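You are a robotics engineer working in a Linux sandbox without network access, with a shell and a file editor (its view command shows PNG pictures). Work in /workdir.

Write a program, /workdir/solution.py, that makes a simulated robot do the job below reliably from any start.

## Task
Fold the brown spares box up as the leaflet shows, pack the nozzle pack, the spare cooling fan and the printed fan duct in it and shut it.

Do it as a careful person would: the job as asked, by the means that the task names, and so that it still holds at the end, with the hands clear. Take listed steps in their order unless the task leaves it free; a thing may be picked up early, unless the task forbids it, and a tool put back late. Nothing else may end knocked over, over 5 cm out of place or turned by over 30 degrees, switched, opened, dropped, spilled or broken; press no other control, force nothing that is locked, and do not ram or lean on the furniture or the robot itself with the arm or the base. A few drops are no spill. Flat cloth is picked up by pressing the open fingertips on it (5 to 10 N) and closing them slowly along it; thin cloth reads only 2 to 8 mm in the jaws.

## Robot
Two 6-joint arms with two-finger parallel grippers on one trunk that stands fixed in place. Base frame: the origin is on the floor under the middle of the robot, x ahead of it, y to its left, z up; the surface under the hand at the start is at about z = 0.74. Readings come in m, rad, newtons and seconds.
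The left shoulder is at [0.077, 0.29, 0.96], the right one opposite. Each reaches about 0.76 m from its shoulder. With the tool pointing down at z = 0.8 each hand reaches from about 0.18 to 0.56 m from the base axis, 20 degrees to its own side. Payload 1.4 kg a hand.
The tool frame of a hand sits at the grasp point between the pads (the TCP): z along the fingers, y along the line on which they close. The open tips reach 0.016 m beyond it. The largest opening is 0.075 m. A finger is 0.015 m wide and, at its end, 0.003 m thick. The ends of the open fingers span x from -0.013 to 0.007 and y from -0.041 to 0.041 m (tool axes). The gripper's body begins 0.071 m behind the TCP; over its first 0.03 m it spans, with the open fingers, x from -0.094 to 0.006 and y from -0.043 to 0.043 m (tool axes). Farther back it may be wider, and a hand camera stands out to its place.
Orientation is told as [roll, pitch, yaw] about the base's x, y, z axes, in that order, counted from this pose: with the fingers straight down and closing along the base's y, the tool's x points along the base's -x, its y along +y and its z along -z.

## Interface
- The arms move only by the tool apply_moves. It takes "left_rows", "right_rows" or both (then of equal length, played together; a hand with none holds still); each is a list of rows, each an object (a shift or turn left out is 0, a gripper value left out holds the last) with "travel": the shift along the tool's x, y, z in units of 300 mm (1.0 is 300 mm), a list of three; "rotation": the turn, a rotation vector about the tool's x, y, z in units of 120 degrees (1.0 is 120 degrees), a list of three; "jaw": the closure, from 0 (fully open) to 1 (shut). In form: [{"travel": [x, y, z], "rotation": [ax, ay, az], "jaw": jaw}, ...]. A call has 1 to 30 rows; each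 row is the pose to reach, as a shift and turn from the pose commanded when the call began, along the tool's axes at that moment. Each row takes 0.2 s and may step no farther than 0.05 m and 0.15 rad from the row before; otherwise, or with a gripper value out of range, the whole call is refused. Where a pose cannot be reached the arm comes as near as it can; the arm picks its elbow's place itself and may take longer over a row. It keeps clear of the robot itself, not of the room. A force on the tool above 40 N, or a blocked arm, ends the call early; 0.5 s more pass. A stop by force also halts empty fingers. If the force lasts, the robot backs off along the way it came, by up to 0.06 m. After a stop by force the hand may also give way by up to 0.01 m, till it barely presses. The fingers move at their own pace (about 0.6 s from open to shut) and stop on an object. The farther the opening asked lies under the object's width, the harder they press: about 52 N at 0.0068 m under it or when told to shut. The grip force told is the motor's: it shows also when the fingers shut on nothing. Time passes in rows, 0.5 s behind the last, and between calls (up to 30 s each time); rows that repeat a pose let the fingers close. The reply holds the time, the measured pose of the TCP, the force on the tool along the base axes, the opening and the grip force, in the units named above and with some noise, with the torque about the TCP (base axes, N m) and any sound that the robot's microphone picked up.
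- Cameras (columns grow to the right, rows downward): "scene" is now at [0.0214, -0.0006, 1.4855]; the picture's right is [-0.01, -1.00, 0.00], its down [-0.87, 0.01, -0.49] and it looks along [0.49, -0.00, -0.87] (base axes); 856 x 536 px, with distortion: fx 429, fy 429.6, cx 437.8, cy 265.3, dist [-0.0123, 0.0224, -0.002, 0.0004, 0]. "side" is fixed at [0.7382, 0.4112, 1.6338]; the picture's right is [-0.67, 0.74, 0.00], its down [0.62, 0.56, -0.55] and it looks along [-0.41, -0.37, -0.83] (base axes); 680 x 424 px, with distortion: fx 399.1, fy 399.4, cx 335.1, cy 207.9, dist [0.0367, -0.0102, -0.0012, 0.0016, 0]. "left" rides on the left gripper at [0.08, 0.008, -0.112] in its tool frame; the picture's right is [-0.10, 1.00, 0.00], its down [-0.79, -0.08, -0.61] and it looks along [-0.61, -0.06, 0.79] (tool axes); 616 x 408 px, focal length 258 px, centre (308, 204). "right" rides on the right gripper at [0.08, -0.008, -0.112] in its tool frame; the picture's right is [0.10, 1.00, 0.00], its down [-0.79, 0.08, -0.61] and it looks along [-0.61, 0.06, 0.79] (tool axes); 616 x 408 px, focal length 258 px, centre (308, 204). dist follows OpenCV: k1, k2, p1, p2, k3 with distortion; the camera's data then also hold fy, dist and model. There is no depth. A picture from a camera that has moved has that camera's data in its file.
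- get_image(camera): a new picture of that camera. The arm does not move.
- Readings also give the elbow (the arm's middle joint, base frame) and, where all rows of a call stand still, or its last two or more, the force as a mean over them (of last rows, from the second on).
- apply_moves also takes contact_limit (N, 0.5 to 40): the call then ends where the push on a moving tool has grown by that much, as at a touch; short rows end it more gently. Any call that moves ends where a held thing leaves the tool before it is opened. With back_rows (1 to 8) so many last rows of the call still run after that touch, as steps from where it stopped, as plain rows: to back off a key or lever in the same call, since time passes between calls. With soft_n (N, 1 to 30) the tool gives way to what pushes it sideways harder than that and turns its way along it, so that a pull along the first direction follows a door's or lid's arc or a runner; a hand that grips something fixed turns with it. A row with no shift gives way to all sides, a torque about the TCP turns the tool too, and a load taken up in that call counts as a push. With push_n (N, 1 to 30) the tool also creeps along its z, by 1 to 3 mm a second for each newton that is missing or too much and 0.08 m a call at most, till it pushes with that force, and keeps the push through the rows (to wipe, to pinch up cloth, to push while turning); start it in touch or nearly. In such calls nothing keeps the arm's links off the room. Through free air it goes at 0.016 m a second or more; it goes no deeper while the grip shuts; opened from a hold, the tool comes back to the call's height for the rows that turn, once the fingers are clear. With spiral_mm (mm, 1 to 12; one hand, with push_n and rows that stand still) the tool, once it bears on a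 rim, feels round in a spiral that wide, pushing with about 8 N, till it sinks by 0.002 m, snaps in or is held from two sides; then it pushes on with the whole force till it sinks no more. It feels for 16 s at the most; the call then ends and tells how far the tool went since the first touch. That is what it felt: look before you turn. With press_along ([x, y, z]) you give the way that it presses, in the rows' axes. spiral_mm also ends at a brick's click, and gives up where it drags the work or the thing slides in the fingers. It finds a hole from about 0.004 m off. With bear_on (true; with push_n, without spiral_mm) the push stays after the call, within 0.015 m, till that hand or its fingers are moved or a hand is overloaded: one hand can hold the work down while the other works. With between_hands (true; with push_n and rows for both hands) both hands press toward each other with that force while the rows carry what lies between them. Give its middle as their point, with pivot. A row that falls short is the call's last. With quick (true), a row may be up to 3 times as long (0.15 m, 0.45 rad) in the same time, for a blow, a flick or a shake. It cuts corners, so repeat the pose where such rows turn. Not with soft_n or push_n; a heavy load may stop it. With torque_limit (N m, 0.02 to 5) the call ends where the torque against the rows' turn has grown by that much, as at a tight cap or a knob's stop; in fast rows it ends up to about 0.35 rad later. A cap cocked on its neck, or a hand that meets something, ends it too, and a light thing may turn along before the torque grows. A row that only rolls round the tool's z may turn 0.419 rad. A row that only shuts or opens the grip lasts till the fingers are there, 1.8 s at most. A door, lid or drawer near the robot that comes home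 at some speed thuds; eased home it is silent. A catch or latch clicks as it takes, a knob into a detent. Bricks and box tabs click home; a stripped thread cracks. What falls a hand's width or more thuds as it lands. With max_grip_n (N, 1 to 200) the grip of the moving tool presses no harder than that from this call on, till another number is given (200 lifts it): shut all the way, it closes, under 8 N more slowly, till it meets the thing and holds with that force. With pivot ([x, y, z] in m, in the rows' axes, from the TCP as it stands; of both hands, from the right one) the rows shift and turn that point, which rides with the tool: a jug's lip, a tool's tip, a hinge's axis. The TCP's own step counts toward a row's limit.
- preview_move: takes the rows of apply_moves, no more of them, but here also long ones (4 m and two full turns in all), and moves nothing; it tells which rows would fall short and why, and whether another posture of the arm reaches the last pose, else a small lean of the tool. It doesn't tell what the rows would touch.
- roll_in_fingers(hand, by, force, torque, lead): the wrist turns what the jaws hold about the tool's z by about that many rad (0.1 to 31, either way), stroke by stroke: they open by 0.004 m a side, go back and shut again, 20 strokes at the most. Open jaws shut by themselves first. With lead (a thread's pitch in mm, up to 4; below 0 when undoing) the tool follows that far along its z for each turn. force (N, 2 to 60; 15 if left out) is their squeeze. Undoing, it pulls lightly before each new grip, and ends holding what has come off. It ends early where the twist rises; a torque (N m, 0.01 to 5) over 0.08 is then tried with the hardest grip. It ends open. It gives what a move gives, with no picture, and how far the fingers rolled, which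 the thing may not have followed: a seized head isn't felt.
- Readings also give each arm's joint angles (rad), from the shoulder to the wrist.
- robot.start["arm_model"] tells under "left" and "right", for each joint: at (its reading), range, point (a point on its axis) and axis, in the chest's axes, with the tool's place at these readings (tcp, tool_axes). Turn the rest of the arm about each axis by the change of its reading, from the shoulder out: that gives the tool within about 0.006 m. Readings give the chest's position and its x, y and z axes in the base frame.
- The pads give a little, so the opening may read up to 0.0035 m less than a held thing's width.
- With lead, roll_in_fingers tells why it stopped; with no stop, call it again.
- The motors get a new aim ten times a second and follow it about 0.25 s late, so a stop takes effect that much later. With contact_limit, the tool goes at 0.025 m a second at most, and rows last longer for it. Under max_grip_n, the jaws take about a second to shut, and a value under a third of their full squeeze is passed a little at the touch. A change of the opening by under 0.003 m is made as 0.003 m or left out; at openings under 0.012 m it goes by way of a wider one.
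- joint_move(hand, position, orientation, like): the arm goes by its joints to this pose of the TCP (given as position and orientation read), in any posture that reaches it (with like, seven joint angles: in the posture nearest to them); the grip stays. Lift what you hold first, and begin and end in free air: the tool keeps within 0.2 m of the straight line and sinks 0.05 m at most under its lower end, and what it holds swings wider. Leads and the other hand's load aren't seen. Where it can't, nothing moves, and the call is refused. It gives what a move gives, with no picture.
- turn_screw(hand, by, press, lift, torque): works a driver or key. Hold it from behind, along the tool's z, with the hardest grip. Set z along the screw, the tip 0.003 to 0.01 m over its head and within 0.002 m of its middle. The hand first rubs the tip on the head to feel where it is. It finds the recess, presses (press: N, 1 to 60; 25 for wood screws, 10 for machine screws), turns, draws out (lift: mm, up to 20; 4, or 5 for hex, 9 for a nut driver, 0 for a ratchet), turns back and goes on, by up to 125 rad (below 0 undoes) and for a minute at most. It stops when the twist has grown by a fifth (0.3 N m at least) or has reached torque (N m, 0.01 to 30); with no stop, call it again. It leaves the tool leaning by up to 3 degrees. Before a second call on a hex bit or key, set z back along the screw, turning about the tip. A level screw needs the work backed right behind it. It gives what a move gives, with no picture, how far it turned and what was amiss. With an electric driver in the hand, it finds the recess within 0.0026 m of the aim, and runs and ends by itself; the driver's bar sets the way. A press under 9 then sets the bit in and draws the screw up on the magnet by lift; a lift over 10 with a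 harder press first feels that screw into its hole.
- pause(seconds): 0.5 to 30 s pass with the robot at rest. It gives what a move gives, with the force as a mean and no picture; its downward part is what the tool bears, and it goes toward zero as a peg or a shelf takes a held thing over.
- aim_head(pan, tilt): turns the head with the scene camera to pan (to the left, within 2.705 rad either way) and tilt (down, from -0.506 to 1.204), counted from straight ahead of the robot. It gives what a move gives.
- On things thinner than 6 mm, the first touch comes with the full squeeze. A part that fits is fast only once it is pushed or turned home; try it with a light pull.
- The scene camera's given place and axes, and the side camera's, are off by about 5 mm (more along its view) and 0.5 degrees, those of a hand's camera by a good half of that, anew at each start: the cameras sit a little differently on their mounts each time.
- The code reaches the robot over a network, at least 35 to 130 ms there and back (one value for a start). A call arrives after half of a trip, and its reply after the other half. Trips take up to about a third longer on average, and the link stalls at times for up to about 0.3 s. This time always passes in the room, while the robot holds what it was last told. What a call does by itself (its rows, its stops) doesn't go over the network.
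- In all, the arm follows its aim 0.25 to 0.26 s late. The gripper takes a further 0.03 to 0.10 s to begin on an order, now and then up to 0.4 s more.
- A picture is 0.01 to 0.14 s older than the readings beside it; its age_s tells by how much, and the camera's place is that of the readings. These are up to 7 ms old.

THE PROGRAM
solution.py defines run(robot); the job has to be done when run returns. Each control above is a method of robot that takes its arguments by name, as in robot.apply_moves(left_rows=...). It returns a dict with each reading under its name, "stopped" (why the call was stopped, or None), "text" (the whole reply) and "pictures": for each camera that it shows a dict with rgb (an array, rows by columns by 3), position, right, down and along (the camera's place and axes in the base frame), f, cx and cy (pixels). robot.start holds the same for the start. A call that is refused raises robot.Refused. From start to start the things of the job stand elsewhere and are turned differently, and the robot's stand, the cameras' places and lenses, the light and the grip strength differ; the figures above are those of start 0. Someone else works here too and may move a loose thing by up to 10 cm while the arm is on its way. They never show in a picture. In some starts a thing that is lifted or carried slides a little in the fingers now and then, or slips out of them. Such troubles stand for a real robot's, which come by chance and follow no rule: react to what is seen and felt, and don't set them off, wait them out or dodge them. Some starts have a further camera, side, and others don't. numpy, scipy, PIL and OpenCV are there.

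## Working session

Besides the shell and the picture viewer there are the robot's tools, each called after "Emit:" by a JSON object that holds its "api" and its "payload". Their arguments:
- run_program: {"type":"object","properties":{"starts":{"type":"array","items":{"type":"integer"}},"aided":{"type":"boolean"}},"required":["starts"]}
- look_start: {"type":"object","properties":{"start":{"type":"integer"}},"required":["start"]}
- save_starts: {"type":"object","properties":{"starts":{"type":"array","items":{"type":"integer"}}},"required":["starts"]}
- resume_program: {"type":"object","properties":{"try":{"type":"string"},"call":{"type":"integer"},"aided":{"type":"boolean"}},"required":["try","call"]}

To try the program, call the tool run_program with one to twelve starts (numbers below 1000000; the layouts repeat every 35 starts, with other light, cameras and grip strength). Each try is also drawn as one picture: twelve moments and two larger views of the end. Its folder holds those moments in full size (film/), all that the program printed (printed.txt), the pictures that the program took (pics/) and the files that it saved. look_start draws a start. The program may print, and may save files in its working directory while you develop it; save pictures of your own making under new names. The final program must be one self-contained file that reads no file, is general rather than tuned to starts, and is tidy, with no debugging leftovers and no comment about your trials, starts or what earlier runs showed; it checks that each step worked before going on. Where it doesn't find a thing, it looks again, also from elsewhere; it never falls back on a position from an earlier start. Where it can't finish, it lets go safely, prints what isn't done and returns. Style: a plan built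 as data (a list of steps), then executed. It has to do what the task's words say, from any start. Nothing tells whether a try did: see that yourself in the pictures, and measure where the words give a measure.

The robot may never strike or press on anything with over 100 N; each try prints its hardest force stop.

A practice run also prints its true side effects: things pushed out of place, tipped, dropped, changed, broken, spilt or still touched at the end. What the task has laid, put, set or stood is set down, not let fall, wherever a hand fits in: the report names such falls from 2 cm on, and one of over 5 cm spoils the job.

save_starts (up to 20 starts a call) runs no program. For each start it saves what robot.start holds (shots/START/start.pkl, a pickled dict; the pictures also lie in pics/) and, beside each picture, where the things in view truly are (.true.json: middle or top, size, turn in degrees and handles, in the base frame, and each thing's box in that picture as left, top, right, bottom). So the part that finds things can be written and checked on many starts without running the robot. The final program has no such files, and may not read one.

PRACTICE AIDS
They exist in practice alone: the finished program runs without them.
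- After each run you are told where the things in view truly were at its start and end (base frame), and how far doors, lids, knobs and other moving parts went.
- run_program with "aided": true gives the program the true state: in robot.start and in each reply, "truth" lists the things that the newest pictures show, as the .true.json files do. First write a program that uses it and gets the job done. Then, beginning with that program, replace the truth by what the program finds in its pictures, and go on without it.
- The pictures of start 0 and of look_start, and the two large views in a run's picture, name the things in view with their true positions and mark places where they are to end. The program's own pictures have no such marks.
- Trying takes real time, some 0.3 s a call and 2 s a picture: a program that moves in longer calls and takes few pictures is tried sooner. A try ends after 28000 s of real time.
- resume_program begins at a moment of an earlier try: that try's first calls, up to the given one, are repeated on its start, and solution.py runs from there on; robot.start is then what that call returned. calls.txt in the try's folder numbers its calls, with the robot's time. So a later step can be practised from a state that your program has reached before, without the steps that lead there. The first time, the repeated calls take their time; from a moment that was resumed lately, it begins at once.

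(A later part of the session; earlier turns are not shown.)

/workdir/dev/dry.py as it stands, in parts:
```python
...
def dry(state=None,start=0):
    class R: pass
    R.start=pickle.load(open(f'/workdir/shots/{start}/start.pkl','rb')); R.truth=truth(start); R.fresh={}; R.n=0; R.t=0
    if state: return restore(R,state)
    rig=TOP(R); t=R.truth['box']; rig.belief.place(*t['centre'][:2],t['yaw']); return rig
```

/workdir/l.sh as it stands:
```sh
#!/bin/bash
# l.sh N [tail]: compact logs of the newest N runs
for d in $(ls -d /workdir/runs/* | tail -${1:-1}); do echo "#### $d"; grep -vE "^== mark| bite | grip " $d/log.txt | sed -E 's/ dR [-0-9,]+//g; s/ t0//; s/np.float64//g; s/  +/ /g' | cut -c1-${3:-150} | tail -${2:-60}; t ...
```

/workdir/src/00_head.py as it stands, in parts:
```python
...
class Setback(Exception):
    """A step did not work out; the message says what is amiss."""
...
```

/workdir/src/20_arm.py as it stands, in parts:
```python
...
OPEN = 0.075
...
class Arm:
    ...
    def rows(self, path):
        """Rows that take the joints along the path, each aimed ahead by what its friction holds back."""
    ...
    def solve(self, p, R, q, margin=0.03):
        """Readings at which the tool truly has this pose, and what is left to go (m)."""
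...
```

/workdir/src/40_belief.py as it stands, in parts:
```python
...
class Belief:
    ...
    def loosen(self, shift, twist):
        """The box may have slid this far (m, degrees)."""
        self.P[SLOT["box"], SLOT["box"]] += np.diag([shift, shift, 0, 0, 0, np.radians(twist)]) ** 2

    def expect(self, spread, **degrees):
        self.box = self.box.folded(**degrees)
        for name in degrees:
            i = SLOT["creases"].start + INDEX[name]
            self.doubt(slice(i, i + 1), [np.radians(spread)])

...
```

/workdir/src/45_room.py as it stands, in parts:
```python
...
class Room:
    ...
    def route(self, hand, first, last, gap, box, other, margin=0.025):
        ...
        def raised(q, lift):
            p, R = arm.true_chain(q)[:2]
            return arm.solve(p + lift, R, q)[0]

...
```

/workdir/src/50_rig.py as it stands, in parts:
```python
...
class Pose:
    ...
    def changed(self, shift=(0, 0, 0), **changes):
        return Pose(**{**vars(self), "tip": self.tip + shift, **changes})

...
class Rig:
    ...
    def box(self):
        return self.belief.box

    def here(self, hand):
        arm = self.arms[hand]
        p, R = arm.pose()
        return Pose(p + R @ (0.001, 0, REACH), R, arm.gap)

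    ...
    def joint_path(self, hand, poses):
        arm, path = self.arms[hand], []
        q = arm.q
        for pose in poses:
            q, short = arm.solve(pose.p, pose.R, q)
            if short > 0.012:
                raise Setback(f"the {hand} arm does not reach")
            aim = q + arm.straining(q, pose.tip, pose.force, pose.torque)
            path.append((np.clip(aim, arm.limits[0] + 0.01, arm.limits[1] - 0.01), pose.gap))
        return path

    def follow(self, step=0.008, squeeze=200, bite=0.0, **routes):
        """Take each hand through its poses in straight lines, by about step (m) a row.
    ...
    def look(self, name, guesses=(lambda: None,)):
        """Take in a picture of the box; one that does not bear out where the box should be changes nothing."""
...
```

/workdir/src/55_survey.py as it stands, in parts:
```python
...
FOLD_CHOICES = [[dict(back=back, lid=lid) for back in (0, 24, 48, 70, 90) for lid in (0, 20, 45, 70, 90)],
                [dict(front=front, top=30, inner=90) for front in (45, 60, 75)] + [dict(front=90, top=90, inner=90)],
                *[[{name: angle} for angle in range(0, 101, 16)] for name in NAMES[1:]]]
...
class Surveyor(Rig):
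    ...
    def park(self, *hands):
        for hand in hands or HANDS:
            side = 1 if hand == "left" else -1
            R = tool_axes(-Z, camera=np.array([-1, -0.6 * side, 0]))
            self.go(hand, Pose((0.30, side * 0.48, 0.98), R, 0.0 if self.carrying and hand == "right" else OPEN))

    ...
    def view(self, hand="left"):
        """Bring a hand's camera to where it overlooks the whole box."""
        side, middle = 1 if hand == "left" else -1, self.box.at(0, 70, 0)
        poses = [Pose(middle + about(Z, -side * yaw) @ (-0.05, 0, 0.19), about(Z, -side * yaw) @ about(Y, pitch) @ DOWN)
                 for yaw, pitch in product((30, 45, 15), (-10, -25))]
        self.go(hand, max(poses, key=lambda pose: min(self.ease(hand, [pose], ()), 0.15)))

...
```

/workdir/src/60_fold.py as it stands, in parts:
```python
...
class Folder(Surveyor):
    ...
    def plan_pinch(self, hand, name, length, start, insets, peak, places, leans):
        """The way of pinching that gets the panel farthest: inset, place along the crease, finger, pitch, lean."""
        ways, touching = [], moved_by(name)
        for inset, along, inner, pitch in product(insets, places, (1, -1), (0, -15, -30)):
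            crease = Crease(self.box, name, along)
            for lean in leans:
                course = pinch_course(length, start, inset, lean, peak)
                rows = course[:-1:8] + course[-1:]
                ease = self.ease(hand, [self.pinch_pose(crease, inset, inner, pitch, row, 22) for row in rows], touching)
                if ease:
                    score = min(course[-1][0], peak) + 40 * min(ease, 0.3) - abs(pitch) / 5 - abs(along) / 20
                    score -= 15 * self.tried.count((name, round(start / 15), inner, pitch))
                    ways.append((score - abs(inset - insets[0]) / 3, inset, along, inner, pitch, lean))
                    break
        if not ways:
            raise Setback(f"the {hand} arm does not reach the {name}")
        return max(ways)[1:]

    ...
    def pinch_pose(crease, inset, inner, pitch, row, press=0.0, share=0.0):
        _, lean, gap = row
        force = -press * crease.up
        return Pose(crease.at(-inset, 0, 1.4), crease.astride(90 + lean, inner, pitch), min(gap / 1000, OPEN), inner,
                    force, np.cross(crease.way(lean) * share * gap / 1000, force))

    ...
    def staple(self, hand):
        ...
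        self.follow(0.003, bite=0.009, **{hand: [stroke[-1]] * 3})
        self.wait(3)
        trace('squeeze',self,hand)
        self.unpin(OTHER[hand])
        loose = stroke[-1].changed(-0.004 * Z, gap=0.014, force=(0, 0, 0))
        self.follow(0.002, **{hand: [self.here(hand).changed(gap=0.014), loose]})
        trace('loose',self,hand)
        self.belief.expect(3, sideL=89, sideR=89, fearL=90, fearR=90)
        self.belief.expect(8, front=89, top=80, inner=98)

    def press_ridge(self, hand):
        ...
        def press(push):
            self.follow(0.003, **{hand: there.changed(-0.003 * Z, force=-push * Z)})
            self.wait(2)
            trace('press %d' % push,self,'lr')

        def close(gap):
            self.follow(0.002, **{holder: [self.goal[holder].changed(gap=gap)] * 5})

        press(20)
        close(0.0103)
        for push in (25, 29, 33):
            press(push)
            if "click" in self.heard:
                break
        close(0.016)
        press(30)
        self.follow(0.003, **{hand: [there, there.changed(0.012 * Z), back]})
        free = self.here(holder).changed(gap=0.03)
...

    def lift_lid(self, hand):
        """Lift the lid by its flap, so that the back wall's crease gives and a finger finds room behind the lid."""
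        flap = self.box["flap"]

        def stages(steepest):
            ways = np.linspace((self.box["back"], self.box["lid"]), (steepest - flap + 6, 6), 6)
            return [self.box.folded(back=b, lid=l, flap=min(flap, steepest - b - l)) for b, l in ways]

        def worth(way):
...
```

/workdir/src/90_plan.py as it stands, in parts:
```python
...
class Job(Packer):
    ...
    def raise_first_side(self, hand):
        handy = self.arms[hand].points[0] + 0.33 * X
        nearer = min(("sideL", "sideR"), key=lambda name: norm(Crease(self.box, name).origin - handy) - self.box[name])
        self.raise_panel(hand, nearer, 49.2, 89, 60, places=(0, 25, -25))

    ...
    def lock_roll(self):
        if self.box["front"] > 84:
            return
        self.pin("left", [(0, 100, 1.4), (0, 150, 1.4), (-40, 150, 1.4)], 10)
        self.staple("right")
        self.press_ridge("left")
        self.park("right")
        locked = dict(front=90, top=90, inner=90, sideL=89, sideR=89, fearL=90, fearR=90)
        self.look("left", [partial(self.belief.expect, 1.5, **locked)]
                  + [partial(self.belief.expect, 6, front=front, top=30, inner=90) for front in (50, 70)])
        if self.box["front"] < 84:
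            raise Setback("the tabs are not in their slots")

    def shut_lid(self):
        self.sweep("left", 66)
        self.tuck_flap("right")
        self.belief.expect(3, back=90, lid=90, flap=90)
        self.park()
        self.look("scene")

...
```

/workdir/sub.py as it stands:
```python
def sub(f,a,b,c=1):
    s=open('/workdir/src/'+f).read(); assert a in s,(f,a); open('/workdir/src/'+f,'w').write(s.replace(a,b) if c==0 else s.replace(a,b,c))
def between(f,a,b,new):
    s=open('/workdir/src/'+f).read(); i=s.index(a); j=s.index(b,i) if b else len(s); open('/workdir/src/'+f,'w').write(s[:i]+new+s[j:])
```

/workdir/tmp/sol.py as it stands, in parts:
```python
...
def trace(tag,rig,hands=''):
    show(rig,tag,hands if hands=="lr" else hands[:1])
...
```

```bash
cd /workdir && ./l.sh 1 400 170 | grep -v "^ *look [0-9]* l [0-9/]* [-0-9,]* *$" | tail -150
```

```text
115 off l:-16,-125,64 e -1,-3,1 F 1,0,-4 g57/0 | box -1,3,1 y-0 inner=23 top=-0
 look 116 l 83/86 1,3,-0 fearR=0/-6 bearR=-0/-6
 pinch inner start 24 inset 20 -15 1 0 60 [90. 45. 47.]
 look 118 l 107/129 1,-2,1 fearR=0/-6 bearR=-0/-6
121 bent l:-16,-110,4 e -1,-5,2 F 3,-3,21 g41/0 | box 0,4,1 y-1 inner=88 top=6
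123 off l:-16,-108,63 e -1,-3,0 F -0,0,-1 g62/0 | box 0,4,1 y-1 inner=47 top=1
 look 124 l 172/190 -1,-0,-0 fearR=-0/-6 bearR=-0/-6
-- 8 fold an ear in @124
 bend fearL -117,-106,0,1 [ -0. 155.]
 look 126 l 173/219 -1,0,-1 fearR=-0/-6 bearR=-0/-6
130 bent l:-73,-36,30 e -0,-1,-1 F -1,-1,6 g2/52 | box -3,6,1 y2 fearL=152 sideL=88
133 off l:-54,-65,67 e 1,-1,0 F 1,1,-1 g24/0 | box -2,5,1 y2 fearL=90 sideL=82
 look 134 l 250/328 -2,-1,-0 fearL=85/90 fearR=-0/-6 bearR=-0/-6
-- 9 fold an ear in @134
 bend fearR 117,-106,180,1 [ -0. 155.]
 look 136 l 277/432 -0,2,2 fearL=85/90 fearR=-0/-6 bearR=-0/-6
140 bent l:66,-25,29 e -2,-2,-3 F -4,-1,10 g2/52 | box -0,2,-0 y-1 fearR=154 sideR=88
143 off l:42,-65,66 e -0,-1,-1 F -5,2,-1 g24/0 | box -0,2,1 y-1 fearR=91 sideR=86
 look 144 l 194/234 3,2,-1 fearL=85/90 bearR=-0/-6
-- 10 fold an ear in @144
 bend bearR 117,106,180,-1 [ -0. 155.]
 look 146 l 196/256 -1,-2,0 bearR=-0/-6
150 bent l:65,23,27 e -3,-1,-5 F -3,1,10 g2/52 | box 1,-2,-0 y3 bearR=151 sideR=88
153 off l:43,65,67 e 1,1,-0 F -2,-0,-1 g24/0 | box 5,-2,1 y3 bearR=89 sideR=87
-- 11 fold an ear in @154
 bend bearL -117,106,0,-1 [ 0. 155.]
161 bent l:-74,37,29 e -1,2,-2 F 2,1,9 g2/52 | box -2,2,-0 y-2 bearL=154 sideL=89
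164 off l:-53,64,66 e 1,-1,-0 F -1,1,-1 g24/0 | box -0,1,1 y-2 bearL=91 sideL=82
 look 165 l 357/462 0,1,-1 sideL=76/82
-- 12 curl the inner wall @165
 pinch inner start 47 inset 53 -10 1 -15 30 [171. 30. 13.]
 look 167 l 157/203 -3,0,0 sideL=76/82
170 bent l:-11,-79,3 e -1,-8,1 F -2,-3,25 g14/14 | box 0,8,1 y-1 inner=155 top=10
172 off l:-11,-76,62 e -1,-4,-1 F -1,0,-1 g67/0 | box 1,8,1 y-1 inner=92 top=2
 look 173 l 161/183 -0,-5,-0 sideL=76/82
-- 13 raise the front wall @173
 pinch front start 0 inset 12 -25 1 0 45 [56. 45. 63.]
 look 175 l 255/341 0,1,-1 sideL=76/82
 >> 178 stopped in row 3 (left hand): the held thing left the tool; the commanded pose is now the measured one
179 off l:-23,-56,91 e 2,1,-3 F -6,1,-0 g75/0 | box 0,5,1 y-1 
 look 180 l 205/260 1,-3,-1 sideL=76/82
 pinch front start 2 inset 12 -15 1 -15 45 [56. 44. 63.]
 look 183 l 244/290 -2,0,0 sideL=76/82
 >> 186 stopped in row 10 (left hand): the held thing left the tool; the commanded pose is now the measured one
187 off l:-20,-53,82 e -5,4,-11 F -1,0,-1 g75/0 | box 1,4,1 y-0 inner=93 front=21
 look 188 l 212/272 1,-1,1 sideL=76/82
 pinch front start 21 inset 15 -20 1 0 50 [83. 49. 56.]
 look 191 l 263/339 -0,-1,-0 sideL=76/82
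 >> 194 stopped in row 11 (left hand): the held thing left the tool; the commanded pose is now the measured one
195 off l:-20,-49,85 e 0,5,-12 F -4,1,-1 g75/0 | box 1,10,1 y-0 front=36
 look 196 l 235/324 2,-7,0 sideL=76/82 fearL=85/90
 pinch front start 37 inset 22 -15 1 0 50 [89. 34. 51.]
 look 199 l 259/340 -0,-2,-1 sideL=76/82 fearL=85/90
202 bent l:-16,-49,2 e -1,-2,1 F 0,-3,22 g45/0 | box 1,2,-0 y0 front=91 top=5 fearL=98 fearR=110
204 off l:-17,-51,86 e -2,-4,-0 F -1,0,-3 g70/0 | box 1,2,1 y0 top=2 front=52 fearL=91 fearR=92
 look 205 l 205/294 1,1,-1 sideL=76/82 fearL=85/91
-- 14 lay the box between the arms @205
 slide ('sideL', 0, 0, 1) 2 1 403,120,741
 look 208 l 229/341 -2,-1,0 sideL=77/82 fearL=85/91
211 slid l:-105,-109,31 e 1,0,-0 F -2,4,0 g2/51 | box -14,-117,1 y-4 t1 sideL=77
 look 213 l 216/296 1,-2,-1 fearL=85/91
213 off l:-103,5,69 e -1,-0,-1 F 1,0,-1 g30/0 | box -1,1,1 y-1 
-- 15 clear the way @213
-- 16 gauge the right arm @215
 look 218 r 211/218 6,-1,2 fearL=85/91
 look 220 r 79/84 4,-2,1 fearL=85/91
 look 222 r 252/267 -0,1,3 fearL=85/91
 look 224 r 208/403 -1,-1,1 fearL=85/91 inner=94/101
 look 226 r 226/423 -1,2,0 fearL=85/91
 look 228 r 214/377 1,-1,-0 fearL=85/91
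-- 17 roll the front wall over till its tabs click @229
 pin ((0, 100, 1.4), 0, 15, 0) 0.6
 look 231 l 231/295 1,2,0 fearL=85/91
232 pinned l:-1,100,2 e -1,-0,0 F 2,1,12 g0/40 | box 1,2,-0 y-0 
 staple (1, 0, -45) 0.6640325599335299
 look 234 r 136/176 2,1,0 fearL=85/91
239 wall -0.5,0.4,-0.7 r:-13,-97,40 e 2,2,3 F -1,0,-2 g34/1 | box 1,2,-0 y-0 inner=108 fearL=93
240 wall -0.5,0.4,-0.7 r:-14,-91,41 e 1,-1,-0 F -2,-4,2 g34/1 | box 1,2,-0 y-0 front=61 fearL=104
243 wall 0.1,2.0,-1.8 r:-14,-82,43 e 1,-1,-1 F -0,-2,2 g34/1 | box 1,2,1 y-0 inner=104 front=74 fearL=108 sideL=81
246 wall -0.3,2.5,-1.8 r:-14,-72,44 e 1,-1,-0 F -0,-3,2 g34/1 | box 1,2,1 y-0 inner=98 front=87 fearL=91
247 tuck r:-15,-36,41 e 0,7,4 F -1,-1,3 g34/1 | box 1,2,-0 y-0 inner=121 top=7 front=90 sideL=84
249 close r:-16,-60,30 e -1,6,12 F -1,2,7 g12/33 | box 1,2,-0 y-0 inner=125 top=44 fearR=90 sideL=87
251 squeeze r:-15,-62,29 e -0,4,11 F -1,2,5 g8/49 | box 1,2,-0 y-0 inner=123 top=56
253 loose r:-11,-58,27 e 4,9,13 F -2,-1,4 g14/1 | box 4,5,-0 y1 top=47
 press (55, 50, 22) 0.6
 look 255 l 230/280 -3,-2,-1 top=71/47 inner=98/122
258 press 20 l:54,-64,54 e -1,-1,3 F 0,1,21 g0/40 | r:-10,-58,26 e 5,8,12 F -2,-2,3 g14/1 | box 3,5,0 y0 inner=115 top=54
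261 press 25 l:53,-63,52 e -2,0,1 F 1,-0,27 g0/40 | r:-12,-58,21 e 4,8,7 F -0,-0,0 g10/0 | box 4,6,0 y0 inner=109 top=69 sideR=88
263 press 29 l:51,-65,51 e -4,-1,0 F 1,-0,30 g0/40 | r:-12,-58,21 e 4,8,7 F -0,0,0 g10/1 | box 4,6,0 y0 
265 press 33 l:50,-64,47 e -5,-1,-4 F 0,1,33 g0/40 | r:-12,-58,21 e 4,8,7 F 1,-0,1 g10/1 | box 4,6,0 y0 
268 press 30 l:51,-65,51 e -4,-1,0 F -2,1,28 g0/40 | r:-14,-62,17 e 2,5,3 F -1,-1,1 g16/0 | box 4,6,0 y0 
270 off l:52,-26,77 e -2,-2,-2 F 2,-1,-1 g0/40 | r:-14,-63,75 e -1,-1,-2 F -0,0,-1 g30/0 | box 3,-9,45 y1 t10 inner=105 front=88 top=45
 look 273 l 114/309 -0,4,-4 front=34/54 inner=106/83
!! SETBACK the box is not as it was thought to be look < lock_roll
273 at l:53,-25,77 e -2,-2,-2 F 2,-1,-0 g0/40 | r:-107,-602,238 e -0,-0,-0 F 4,-3,2 g75/0 | box 3,-11,0 y1 sideR=87 fearR=87 inner=83 top=35 front=54 fearL=86
 box 0.78 401,106,740 0
 look 279 l 355/441 0,-1,0 top=28/35
 look 280 l 351/440 0,-0,0 top=29/35
 room 0.114 0.579,0.168,7.920 board 0.80 420,-202,740 111 edge 0.191
 spare nozzle pack 0.68 339,-232,749 120
 spare cooling fan 0.82 499,-169,749 24
 spare fan duct 0.92 422,-200,749 108
 pin ((0, 100, 1.4), 0, 15, 0) 0.6
288 pinned l:-2,99,1 e -2,-1,-0 F -1,-1,12 g0/40 | box 1,2,-0 y-0 
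 staple (1, 0, -45) 0.6294365250907896
 look 290 r 126/206 -2,-0,1 top=16/35 inner=98/83
292 wall 0.0,0.0,0.0 r:-14,-99,38 e 1,-1,0 F -1,-3,2 g34/0 | box 0,2,-0 y-0 
296 wall -0.5,1.0,0.1 r:-14,-91,41 e 1,-1,-0 F -0,-1,-0 g34/0 | box 0,2,1 y-0 t1 front=60 fearL=90 fearR=91
298 wall -0.1,2.0,-0.4 r:-15,-81,44 e -0,-0,0 F -0,-1,-2 g34/1 | box 0,2,1 y-0 t1 inner=80 front=74 fearL=98
300 wall 0.0,2.4,-0.6 r:-15,-71,44 e 0,0,0 F -0,-3,0 g34/1 | box 0,2,1 y-0 front=88 fearL=91 sideL=82
301 tuck r:-21,-38,33 e -6,5,-4 F -0,-0,6 g34/1 | box 0,2,-0 y-0 inner=103 top=39 sideL=85
 >> 303 stopped in row 11 (right hand): the held thing left the tool; the commanded pose is now the measured one
!! SETBACK stopped in row 11 (right hand): the held thing left the tool; the commanded pose is now th play < follow < staple < lock_roll
303 at l:-3,99,4 e 0,0,0 F 1,-1,0 g0/40 | r:-23,-61,15 e 0,0,0 F -0,0,-1 g13/2 | box 1,4,1 y-0 front=90 inner=120 top=54 sideL=88
 box 0.94 388,93,740 4
 look 312 l 374/448 2,-1,0 top=29/35
 look 313 l 397/469 0,-0,0 top=28/35 inner=88/83
 room 0.110 0.580,0.168,7.920 board 0.80 422,-200,740 111 edge 0.191
 spare nozzle pack 0.68 339,-232,749 120
 spare cooling fan 0.78 502,-170,749 36
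 spare fan duct 0.92 422,-200,749 108
 pin ((0, 100, 1.4), 0, 15, 0) 0.6
 look 320 l 199/264 -1,0,0 inner=90/83
321 pinned l:-0,102,2 e -0,2,0 F -2,-0,14 g0/40 | box 1,4,-0 y-0 fearR=87 fearL=86
 staple (1, 0, -45) 0.522369320249815
 look 323 r 118/257 -1,-1,0 top=26/35 inner=90/83
325 wall 0.0,0.0,0.0 r:-14,-99,37 e 1,-1,-0 F -1,-1,0 g34/0 | box 1,3,-0 y-0 top=35 inner=83 front=53
328 wall -0.7,0.5,0.7 r:-15,-91,41 e 0,-1,-0 F 1,-2,3 g34/0 | box 1,3,1 y-0 t1 front=60 fearL=91 fearR=90
330 wall 0.3,2.1,-0.9 r:-15,-82,43 e 0,-2,-0 F -2,-3,1 g34/1 | box 1,3,1 y-0 inner=79 front=73 fearL=99
333 wall 0.5,2.9,-1.3 r:-15,-71,42 e 0,0,-2 F -1,-3,1 g34/1 | box 1,3,1 y-0 front=90 fearL=92 sideL=82
334 tuck r:-19,-37,35 e -4,6,-2 F -1,-1,3 g34/1 | box 1,3,-0 y-0 fearL=89 inner=100 top=37 sideL=84
336 close r:-21,-62,19 e -6,4,1 F -2,1,3 g8/20 | box 1,3,-0 y-0 inner=122 top=58 sideL=88
338 squeeze r:-21,-62,19 e -6,4,1 F -0,2,2 g8/20 | box 1,3,-0 y-0 
340 loose r:-16,-63,17 e -1,3,3 F -0,-1,2 g14/0 | box 5,2,1 y2 inner=120 top=53
 press (55, 50, 22) 0.6
 look 342 l 238/288 -3,2,-1 top=70/53 inner=103/120
345 press 20 l:53,-63,53 e -2,0,2 F 2,1,20 g0/41 | r:-17,-63,17 e -1,3,3 F -1,-0,2 g14/1 | box 4,3,1 y1 inner=104 top=70 sideR=88
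348 press 25 l:52,-62,52 e -3,1,1 F 1,1,25 g0/40 | r:-16,-64,17 e -0,2,3 F 0,-1,2 g10/5 | box 4,3,1 y0 inner=108
350 press 29 l:52,-62,50 e -3,1,-1 F -2,1,29 g0/40 | r:-16,-64,17 e -0,2,3 F 0,-1,2 g10/4 | box 4,3,-0 y0 
352 press 33 l:50,-63,48 e -5,1,-3 F 1,1,32 g0/40 | r:-16,-64,17 e -0,2,3 F 0,0,1 g10/4 | box 4,3,1 y0 
355 press 30 l:52,-63,51 e -3,0,0 F -2,1,28 g0/40 | r:-16,-66,14 e 0,-0,0 F -0,1,0 g16/0 | box 4,3,1 y0 
357 off l:53,-24,77 e -2,-1,-2 F 2,-1,0 g0/40 | r:-16,-68,73 e -1,-3,-2 F 2,3,-3 g30/1 | box 4,-11,46 y0 t9 inner=106 top=46
 look 360 l 116/282 -0,0,-1 front=42/54 top=24/35
!! SETBACK the box is not as it was thought to be look < lock_roll
360 at l:53,-25,77 e -2,-1,-1 F 3,-1,-0 g0/40 | r:-109,-568,239 e 1,-0,0 F -1,-1,1 g75/0 | box 2,-14,1 y1 sideR=87 fearR=88 inner=83 top=35 front=54 fearL=86
EXC RuntimeError('too many setbacks') setback_log:2135 < carry_out:2020 < steps:2140 < <lambda>:2143
360 end l:53,-25,77 e -2,-1,-1 F 3,-1,-0 g0/40 | r:-109,-568,239 e 1,-0,0 F -1,-1,1 g75/0 | box 2,-14,1 y1 
roll the front wall over till its tabs click: the box is not as it was thought to be
roll the front wall over till its tabs click: stopped in row 11 (right hand): the held thing left the tool; the commanded pose is now the measured one
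roll the front wall over till its tabs click: the box is not as it was thought to be
```

```bash
cd /workdir; grep -n -B3 -A2 "SETBACK" runs/063_start0/log.txt | head -24 | cut -c1-230; echo; sed -E 's/ dR [-0-9,]+//g' runs/050_start0/log.txt | cut -c1-190 | head -24
```

```text
26-  pinch sideL start 0 inset 3 0 1 -15 45 [50. 45. 50.]
27-    look 26 l 112/138 -0,1,-0 
28-    >> 27 left hand out of reach, approached as far as the arm can: row 13 (row 13: the arm would meet the robot's body; short by 0.009 m and 0.035 rad)
29:!! SETBACK a move fell short play < follow < pinch < raise_panel < raise_first_side
30- 27 at l:-117,-2,2 e 0,0,0 dR 0,0,0 F 2,-0,22 g64/0 | r:-43,-620,237 e -1,-4,-2 dR -1,0,-0 F 1,-0,-1 g75/0 | box -0,3,-0 y-1 t0 
31-  box 0.97 393,131,740 -4
--
59-    >> 67 left hand out of reach, approached as far as the arm can: row 2 (row 2: joint 4 at its end (1 is at the shoulder); short by 0.004 m and 0.052 rad)
60-    look 69 l 143/217 -3,2,-1 
61- 72 slid l:119,105,30 e -1,-3,-1 dR -0,0,-0 F -5,-0,0 g2/52 | box 22,101,1 y7 t0 
62:!! SETBACK the left arm does not reach joint_path < follow < slide_box < lay_box
63- 72 at l:119,105,30 e -1,-3,-1 dR -0,0,-0 F -5,-0,0 g2/52 | r:-0,-617,236 e 0,0,0 dR 0,0,0 F 0,0,1 g75/0 | box 22,101,1 y7 t0 
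64-  box 0.97 410,227,740 0
--
210-268 press 30 l:51,-65,51 e -4,-1,0 dR 0,1,-0 F -2,1,28 g0/40 | r:-14,-62,17 e 2,5,3 dR 1,-1,-0 F -1,-1,1 g16/0 | box 4,6,0 y0 t0 
211-270 off l:52,-26,77 e -2,-2,-2 dR -0,0,-0 F 2,-1,-1 g0/40 | r:-14,-63,75 e -1,-1,-2 dR -0,0,-0 F -0,0,-1 g30/0 | box 3,-9,45 y1 t10 inner=105 front=88 top=45
212-    look 273 l 114/309 -0,4,-4 front=34/54 inner=106/83
213:!! SETBACK the box is not as it was thought to be look < lock_roll
214-273 at l:53,-25,77 e -2,-2,-2 dR -0,0,-0 F 2,-1,-0 g0/40 | r:-107,-602,238 e -0,-0,-0 dR 0,-0,-0 F 4,-3,2 g75/0 | box 3,-11,0 y1 t0 sideR=87 fearR=87 inner=83 top=35 front=54 fearL=86
215-  box 0.78 401,106,740 0
--
230-300 wall 0.0,2.4,-0.6 r:-15,-71,44 e 0,0,0 dR -0,-0,0 F -0,-3,0 g34/1 | box 0,2,1 y-0 t0 front=88 fearL=91 sideL=82
231-301 tuck r:-21,-38,33 e -6,5,-4 dR 1,1,1 F -0,-0,6 g34/1 | box 0,2,-0 y-0 t0 inner=103 top=39 sideL=85
232-    >> 303 stopped in row 11 (right hand): the held thing left the tool; the commanded pose is now the measured one

  press (55, 50, 22) 0.6
    look 215 left 259/286 1.8,-1.7,0.6 
218 press 20 l:52,-66,55 e -3,-3,4 F 2,0,22 g0/36 | r:-17,-61,17 e -3,6,3 F -0,-1,1 g15/0 | box 1,0,1 y0 t0 inner=113 front=90 fearL=90 top=59 sideR=88 sideL=88 bearR=91 bearL=91
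    >> 220 heard: click, click
221 press 25 l:52,-64,53 e -3,-1,2 F -1,1,26 g0/35 | r:-16,-62,16 e -2,5,2 F 0,-1,0 g10/0 | box 2,1,1 y-1 t0 inner=99 top=82
224 press 30 l:50,-64,52 e -5,-1,1 F -1,1,29 g0/36 | r:-16,-64,15 e -3,3,1 F 0,-0,-0 g16/0 | box 2,1,1 y-1 t0 inner=91 top=90
226 off l:57,-27,79 e 0,-2,-0 F -0,-0,-1 g0/36 | r:-18,-64,74 e -2,0,-1 F 1,-0,-1 g30/0 | box 2,1,1 y-1 t0 
    look 229 left 262/325 -0.0,0.6,0.3 
== mark roll call 229 t=696
  pinch flap start 0 inset 3 0 -1 0 45 [50. 44. 41.]
    look 231 left 143/156 0.2,-3.4,0.4 
233 bite l:-2,245,1 e -2,2,-0 F 0,1,21 g42/10 | box 1,2,1 y-1 t0 
234 bent l:-1,251,6 e -1,7,4 F 1,2,24 g37/4 | box 1,1,1 y-1 t0 flap=47
236 off l:-2,248,57 e -2,5,0 F -0,-0,-3 g51/0 | box 1,1,1 y-1 t0 flap=23
    look 237 left 104/113 0.3,-2.5,-0.5 
  pinch flap start 23 inset 26 0 -1 0 60 [105.  47.  39.]
    look 239 left 136/159 1.0,0.5,0.6 
241 bite l:-2,220,1 e -2,-0,0 F -0,-0,23 g62/13 | box 0,0,1 y-1 t0 flap=25
242 bent l:-2,226,6 e -2,6,4 F -1,1,23 g33/0 | box 0,0,1 y-1 t0 flap=110
244 off l:-1,222,57 e -1,2,0 F 0,-0,-1 g59/0 | box 0,0,1 y-1 t0 flap=62
    look 245 left 155/176 -0.7,-0.1,0.5 
== mark flap call 245 t=749
  pinch wingL start 0 inset 3 0 1 0 45 [50. 44. 42.]
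    look 247 left 209/260 -0.7,0.2,-0.5 
```

```bash
cd /workdir && python3 - <<'E'
from sub import *
sub('50_rig.py','r"row (\\d+)[^(]*short by"','r"\\(row (\\d+):.*short by"')
sub('50_rig.py','if short > 0.012:','if short > 0.03:')
sub('45_room.py','return arm.solve(p + lift, R, q)[0]','return arm.solve(p + lift, R, q, 0.15)[0]')
sub('60_fold.py','''                ease = self.ease(hand, [self.pinch_pose(crease, inset, inner, pitch, row, 22) for row in rows], touching)
''','''                wide = self.pinch_pose(crease, inset, inner, pitch, (0, rows[0][1], rows[0][2] + 12), 22, 0.3 * (start < 9))
                poses = [self.pinch_pose(crease, inset, inner, pitch, row, 22) for row in rows]
                ease = self.ease(hand, [wide] + poses, touching)
''')
sub('60_fold.py','''        self.belief.expect(8, front=89, top=80, inner=98)
''','''        self.belief.expect(4, front=89, top=50, inner=121)
''')
between('60_fold.py','        press(20)\n','    def lift_lid','''        press(22)
        for gap, push in ((0.0103, 26), (0.0095, 26), (0.0087, 28), (0.0079, 28), (0.0095, 32)):
            close(gap)
            press(push)
            if "click" in self.heard:
                close(0.016)
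                press(30)
                break
        self.follow(0.003, **{hand: [there, there.changed(0.012 * Z), back]})
        free = self.here(holder).changed(gap=0.03)
        if "click" not in self.heard:
            free = free.changed(-0.014 * self.box.R[:, 1], gap=OPEN)
        self.follow(0.004, **{holder: [free] * 3 + [free.changed(0.06 * Z)]})
        trace('off',self,'lr')

''')
between('90_plan.py','        self.park("right")\n        locked','    def shut_lid','''        self.park("right")
        self.view()
        self.belief.loosen(0.006, 2)
        self.look("left", [partial(self.belief.expect, 1.5, front=90, top=90, inner=90),
                           partial(self.belief.expect, 6, front=54, top=35, inner=83)])
        if self.box["front"] < 84:
            raise Setback("the tabs are not in their slots")

''')
sub('55_survey.py','[dict(front=front, top=30, inner=90) for front in (45, 60, 75)]','[dict(front=front, top=35, inner=83) for front in (54, 70)] + [dict(front=54, top=2, inner=93)]\n                ')
sub('90_plan.py','''        handy = self.arms[hand].points[0] + 0.33 * X
''','''        handy = self.arms[hand].points[0] + 0.38 * X
''')
E
python3 - <<'E'
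import sys; sys.path.insert(0,'/workdir/dev')
from dry import *
r=dry(); print(r.arms['left'].limits.round(2))
E
grep "mark 16" runs/063_start0/log.txt; echo "run=runner(lambda rig:steps(rig,17),'063:16')" > exp/r.py; ./build.sh exp/r.py
```

```text
[[-2.58 -1.54  0.03 -1.54  0.03 -2.06]
 [ 3.02  2.06  3.05  1.54  3.11  2.06]]
== mark 16 call 229 t=645
```

Emit:
{"api": "resume_program", "payload": {"try": "063_start0", "call": 229, "aided": true}}

```text
start 0: the program ran to its end; ended at 1255 s after 226 calls; force stops 1, the hardest at 40 N; side effects: spares box roll is still touched; picture: runs/064_start0/film.png
truly, at the start (base frame, m): brown spares box middle [0.389, 0.134, 0.741], turned -5.0 degrees; nozzle pack middle [0.34, -0.228, 0.758], turned 111.0 degrees; brown spares box inside top [0.389, 0.136, 0.743], turned -5.0 degrees; spare cooling fan middle [0.499, -0.167, 0.759], turned 111.0 degrees; printed fan duct middle [0.42, -0.198, 0.759], turned 111.0 degrees; spares order board middle [0.424, -0.196, 0.744], turned 111.0 degrees; brown spares box left side middle [0.278, 0.144, 0.741], turned to -0.0 degrees (shut 90.0, open 0.0); brown spares box left front ear middle [0.27, 0.049, 0.741], turned to -0.0 degrees (shut 90.0, open 0.0); brown spares box left back ear middle [0.286, 0.237, 0.741], turned to 0.0 degrees (shut 90.0, open 0.0); brown spares box front wall middle [0.381, 0.041, 0.741], turned to -0.0 degrees (shut 90.0, open 0.0); brown spares box back wall middle [0.397, 0.228, 0.741], turned to -0.0 degrees (shut 90.0, open 0.0); brown spares box inner wall middle [0.376, -0.014, 0.741], turned to 0.0 degrees (shut 90.0, open 0.0); brown spares box wall top middle [0.379, 0.013, 0.741], turned to -0.0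 degrees (shut 90.0, open 0.0); brown spares box left lid wing middle [0.305, 0.327, 0.741], turned to 0.0 degrees (shut 90.0, open 0.0); brown spares box right side middle [0.5, 0.125, 0.741], turned to -0.0 degrees (shut 90.0, open 0.0); brown spares box lid middle [0.404, 0.316, 0.741], turned to -0.0 degrees (shut 90.0, open 0.0)
truly, at the end (base frame, m): brown spares box middle [0.409, 0.121, 0.741], turned -2.0 degrees; nozzle pack middle [0.34, -0.228, 0.758], turned 111.0 degrees; brown spares box inside top [0.409, 0.123, 0.743], turned -2.0 degrees; spare cooling fan middle [0.499, -0.167, 0.759], turned 111.0 degrees; printed fan duct middle [0.42, -0.198, 0.759], turned 111.0 degrees; brown spares box wall top middle [0.407, 0.055, 0.791], turned to 84.4 degrees (shut 90.0, open 0.0); brown spares box front wall middle [0.407, 0.052, 0.766], turned to 89.5 degrees (shut 90.0, open 0.0); brown spares box inner wall middle [0.407, 0.059, 0.767], turned to 94.7 degrees (shut 90.0, open 0.0); brown spares box left front ear middle [0.35, 0.057, 0.767], turned to 89.6 degrees (shut 90.0, open 0.0); brown spares box lid flap middle [0.416, 0.342, 0.851], turned to 62.7 degrees (shut 90.0, open 0.0); brown spares box right front ear middle [0.465, 0.053, 0.767], turned to 89.6 degrees (shut 90.0, open 0.0); brown spares box left side middle [0.322, 0.124, 0.766], turned to 88.9 degrees (shut 90.0, open 0.0); brown spares box right side middle [0.496, 0.118, 0.766], turned to 88.9 degrees (shut 90.0, open 0.0); brown spares box lid middle [0.415, 0.288, 0.799], turned to 0.3 degrees (shut 90.0, open 0.0); brown spares box left lid wing middle [0.337, 0.284, 0.815], turned to 103.2 degrees (shut 90.0, open 0.0); brown spares box left back ear middle [0.352, 0.188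, 0.766], turned to 90.9 degrees (shut 90.0, open 0.0)
truly, parts that move: brown spares box left side turns from 90 (shut) to 0 (open) degrees: -0 at the start, -0 to 137.9 on the way, 88.9 at the end; brown spares box left front ear turns from 90 (shut) to 0 (open) degrees: -0 at the start, -6.9 to 152 on the way, 89.6 at the end; brown spares box left back ear turns from 90 (shut) to 0 (open) degrees: 0 at the start, -6.9 to 153.7 on the way, 90.9 at the end; brown spares box front wall turns from 90 (shut) to 0 (open) degrees: -0 at the start, -0.2 to 91.4 on the way, 89.5 at the end; brown spares box back wall turns from 90 (shut) to 0 (open) degrees: -0 at the start, -0.7 to 64.2 on the way, 30.2 at the end; brown spares box inner wall turns from 90 (shut) to 0 (open) degrees: 0 at the start, 0 to 155 on the way, 94.7 at the end; brown spares box wall top turns from 90 (shut) to 0 (open) degrees: -0 at the start, -0.2 to 85.7 on the way, 84.4 at the end; brown spares box left lid wing turns from 90 (shut) to 0 (open) degrees: 0 at the start, 0 to 172 on the way, 103.2 at the end
fold a wing in: stopped in row 21 (left hand): the force on the tool passed its limit at 40 N (the readings are from after the stop); the commanded pose is now the measured one
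fold a wing in: the box is not as it was thought to be
fold a wing in: the box is not as it was thought to be
fold a wing in: the box is not as it was thought to be
stand the back wall up: the box is not as it was thought to be
```

```bash
cd /workdir && cat > q.sh <<'E'
#!/bin/bash
# q.sh N tail width: like l.sh, without the routine lines
./l.sh ${1:-1} 900 ${3:-170} | grep -vE "^ *look [0-9]* [lrs] [0-9/]* [-0-9,]* *$| (bent|off) l:.*xxxx" | tail -${2:-100}
E
chmod +x q.sh; ./q.sh 1 110
```

```text
 >> 379 stops so far: 1, the hardest at 40 N
 look 380 l 74/180 -1,1,1 fearL=84/90 inner=89/95 wingL=-50/80 flap=64/51
!! SETBACK the box is not as it was thought to be look < pinch < raise_panel
380 at l:-80,180,23 e -1,-2,-0 F 1,1,2 g57/0 | r:-85,-602,238 e -0,2,0 F 1,1,0 g75/0 | box 0,1,1 y-0 
 >> 381 stops so far: 1, the hardest at 40 N
 >> 382 stops so far: 1, the hardest at 40 N
 >> 383 stops so far: 1, the hardest at 40 N
 >> 384 stops so far: 1, the hardest at 40 N
 box 0.89 412,123,740 -4
 >> 386 stops so far: 1, the hardest at 40 N
 look 387 l 397/469 2,6,0 fearL=84/90 top=90/84 inner=89/95 wingL=-50/80
 >> 388 stops so far: 1, the hardest at 40 N
 room 0.110 0.581,0.171,7.920 board 0.81 424,-198,740 111 edge 0.191
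 spare nozzle pack 0.68 339,-230,749 120
 spare cooling fan 0.80 499,-168,749 24
 spare fan duct 0.91 422,-198,749 108
 pinch wingL start 0 inset 3 -10 1 -30 45 [50. 44. 42.]
 >> 393 stops so far: 1, the hardest at 40 N
 >> 394 stops so far: 1, the hardest at 40 N
 look 395 l 159/298 -1,1,-0 fearL=84/90 inner=89/95 wingL=-50/80 flap=64/51
 >> 396 stops so far: 1, the hardest at 40 N
 >> 397 stops so far: 1, the hardest at 40 N
 >> 398 stops so far: 1, the hardest at 40 N
398 bent l:-84,173,7 e -5,1,6 F -5,-1,23 g36/0 | box -2,3,1 y-0 
 >> 399 stops so far: 1, the hardest at 40 N
 >> 400 stops so far: 1, the hardest at 40 N
400 off l:-78,173,56 e 1,1,-1 F 0,0,-0 g54/0 | box -2,3,1 y-0 
 look 401 l 197/246 3,-2,-0 fearL=84/90 top=90/84 flap=64/51
 pinch wingL start 80 inset 45 0 1 0 60 [172. 30. 10.]
 >> 402 stops so far: 1, the hardest at 40 N
 look 403 l 227/261 0,0,-0 fearL=84/90 top=90/84 flap=64/51
 >> 404 stops so far: 1, the hardest at 40 N
 >> 405 stops so far: 1, the hardest at 40 N
 >> 406 stops so far: 1, the hardest at 40 N
406 bent l:-43,183,4 e -6,1,2 F 0,-1,21 g6/5 | box 0,1,1 y-0 wingL=172
 >> 407 stops so far: 1, the hardest at 40 N
 >> 408 stops so far: 1, the hardest at 40 N
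408 off l:-37,182,57 e 0,0,-0 F 0,0,-1 g59/0 | box 0,1,1 y-0 wingL=103
 look 409 l 235/264 3,-1,-0 fearL=84/90 top=90/84 flap=64/51
-- 20 fold a wing in @409
 pinch wingR start 0 inset 3 -10 -1 0 45 [50. 44. 42.]
 >> 410 stops so far: 1, the hardest at 40 N
 look 411 l 184/222 -1,-0,-1 inner=89/95 flap=64/51
 >> 412 stops so far: 1, the hardest at 40 N
 >> 413 stops so far: 1, the hardest at 40 N
 >> 414 stops so far: 1, the hardest at 40 N stopped in row 14 (left hand): the held thing left the tool; the commanded pose is now the measured one
 >> 415 stops so far: 1, the hardest at 40 N
415 off l:74,170,59 e -5,-2,-8 F -3,1,-0 g75/0 | box 1,1,0 y0 wingR=17
 look 416 l 211/260 1,-1,-1 top=90/84 flap=64/51
 pinch wingR start 21 inset 25 -10 -1 0 60 [105. 50. 39.]
 >> 417 stops so far: 1, the hardest at 40 N
 >> 418 stops so far: 1, the hardest at 40 N
 look 419 l 193/234 -1,-1,0 flap=64/51
 >> 420 stops so far: 1, the hardest at 40 N
 >> 421 stops so far: 1, the hardest at 40 N
 >> 422 stops so far: 1, the hardest at 40 N
422 bent l:63,170,3 e 6,-2,2 F 3,-1,21 g38/4 | box -1,-0,1 y0 wingR=99
 >> 423 stops so far: 1, the hardest at 40 N
 >> 424 stops so far: 1, the hardest at 40 N
424 off l:57,173,57 e -0,1,0 F 0,-0,-1 g59/0 | box -2,-0,1 y0 wingR=60
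 look 425 l 215/245 3,0,0 flap=64/51
 pinch wingR start 62 inset 44 0 1 0 60 [172. 30. 10.]
 >> 426 stops so far: 1, the hardest at 40 N
 look 427 l 120/170 -1,-0,0 flap=64/51
 >> 428 stops so far: 1, the hardest at 40 N
 >> 429 stops so far: 1, the hardest at 40 N
 >> 430 stops so far: 1, the hardest at 40 N
430 bent l:41,181,2 e 3,-1,0 F 1,-1,20 g6/5 | box -0,2,1 y-0 wingR=172
 >> 431 stops so far: 1, the hardest at 40 N
 >> 432 stops so far: 1, the hardest at 40 N
432 off l:38,182,57 e 0,-0,0 F -4,-1,-2 g58/0 | box -0,2,1 y-0 wingR=103
 look 433 l 130/187 -0,2,-1 flap=64/51
-- 21 lift the lid @433
 back (125, (0, 272), -75, -1) 0.6366666666666667
 pin ((0, -5, 1.4), 0, -20, -15) 0.5499999999999999
 >> 434 stops so far: 1, the hardest at 40 N
 >> 435 stops so far: 1, the hardest at 40 N
 >> 436 stops so far: 1, the hardest at 40 N
 look 437 r 297/400 1,-7,-0 fearL=84/90 top=89/84 inner=90/95
 >> 438 stops so far: 1, the hardest at 40 N
438 pinned r:1,-1,7 e 1,4,5 F -2,-4,14 g0/0 | box 2,-1,-0 y-0 
 >> 439 stops so far: 1, the hardest at 40 N
 look 440 l 204/344 -0,1,0 fearL=84/90 top=89/84 inner=90/95 flap=63/51
 >> 441 stops so far: 1, the hardest at 40 N
 >> 442 stops so far: 1, the hardest at 40 N
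 >> 443 stops so far: 1, the hardest at 40 N
 >> 444 stops so far: 1, the hardest at 40 N
444 lift l:-8,111,186 e -2,0,-2 F -3,3,-2 g2/52 | r:2,-1,8 e 2,4,6 F -1,0,14 g0/0 | box 2,1,-0 y-0 back=64 lid=11
 >> 445 stops so far: 1, the hardest at 40 N
 >> 446 stops so far: 1, the hardest at 40 N
 >> 447 stops so far: 1, the hardest at 40 N
 >> 448 stops so far: 1, the hardest at 40 N
448 off l:-15,212,159 e 1,1,1 F 1,0,-1 g45/0 | r:-1,-5,40 e -0,-0,-2 F -2,-0,-3 g0/0 | box 2,1,-0 y-0 flap=63 back=30
 look 449 l 254/363 -0,-1,-1 fearL=84/90 inner=90/95
-- 22 stand the back wall up @449
 sweep (-1, -15) 0.3152101675403436
 pin ((0, -63.5, 52.4), 0, -45, 0) 0.33691271937994016
 >> 450 stops so far: 1, the hardest at 40 N
 look 451 r 364/531 -0,-2,-0 fearL=84/90
 >> 452 stops so far: 1, the hardest at 40 N
452 pinned r:-1,-60,54 e -1,3,2 F 2,0,11 g0/0 | box 1,0,-1 y-0 lid=0
 >> 453 stops so far: 1, the hardest at 40 N
 look 454 l 70/195 -0,-0,-0 fearL=84/90
!! SETBACK the box is not as it was thought to be look < sweep < stand_lid
454 at l:-2,259,116 e -2,1,0 F 0,-0,0 g62/0 | r:-1,-60,54 e -1,3,2 F 1,1,11 g0/0 | box 1,0,-1 y-0 
EXC RuntimeError('too many setbacks') setback_log:2141 < carry_out:2026 < steps:2146 < <lambda>:2149
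454 end l:-2,259,116 e -2,1,0 F 0,-0,0 g62/0 | r:-1,-60,54 e -1,3,2 F 1,1,11 g0/0 | box 1,0,-1 y-0 
fold a wing in: the box is not as it was thought to be
fold a wing in: the box is not as it was thought to be
stand the back wall up: the box is not as it was thought to be
```

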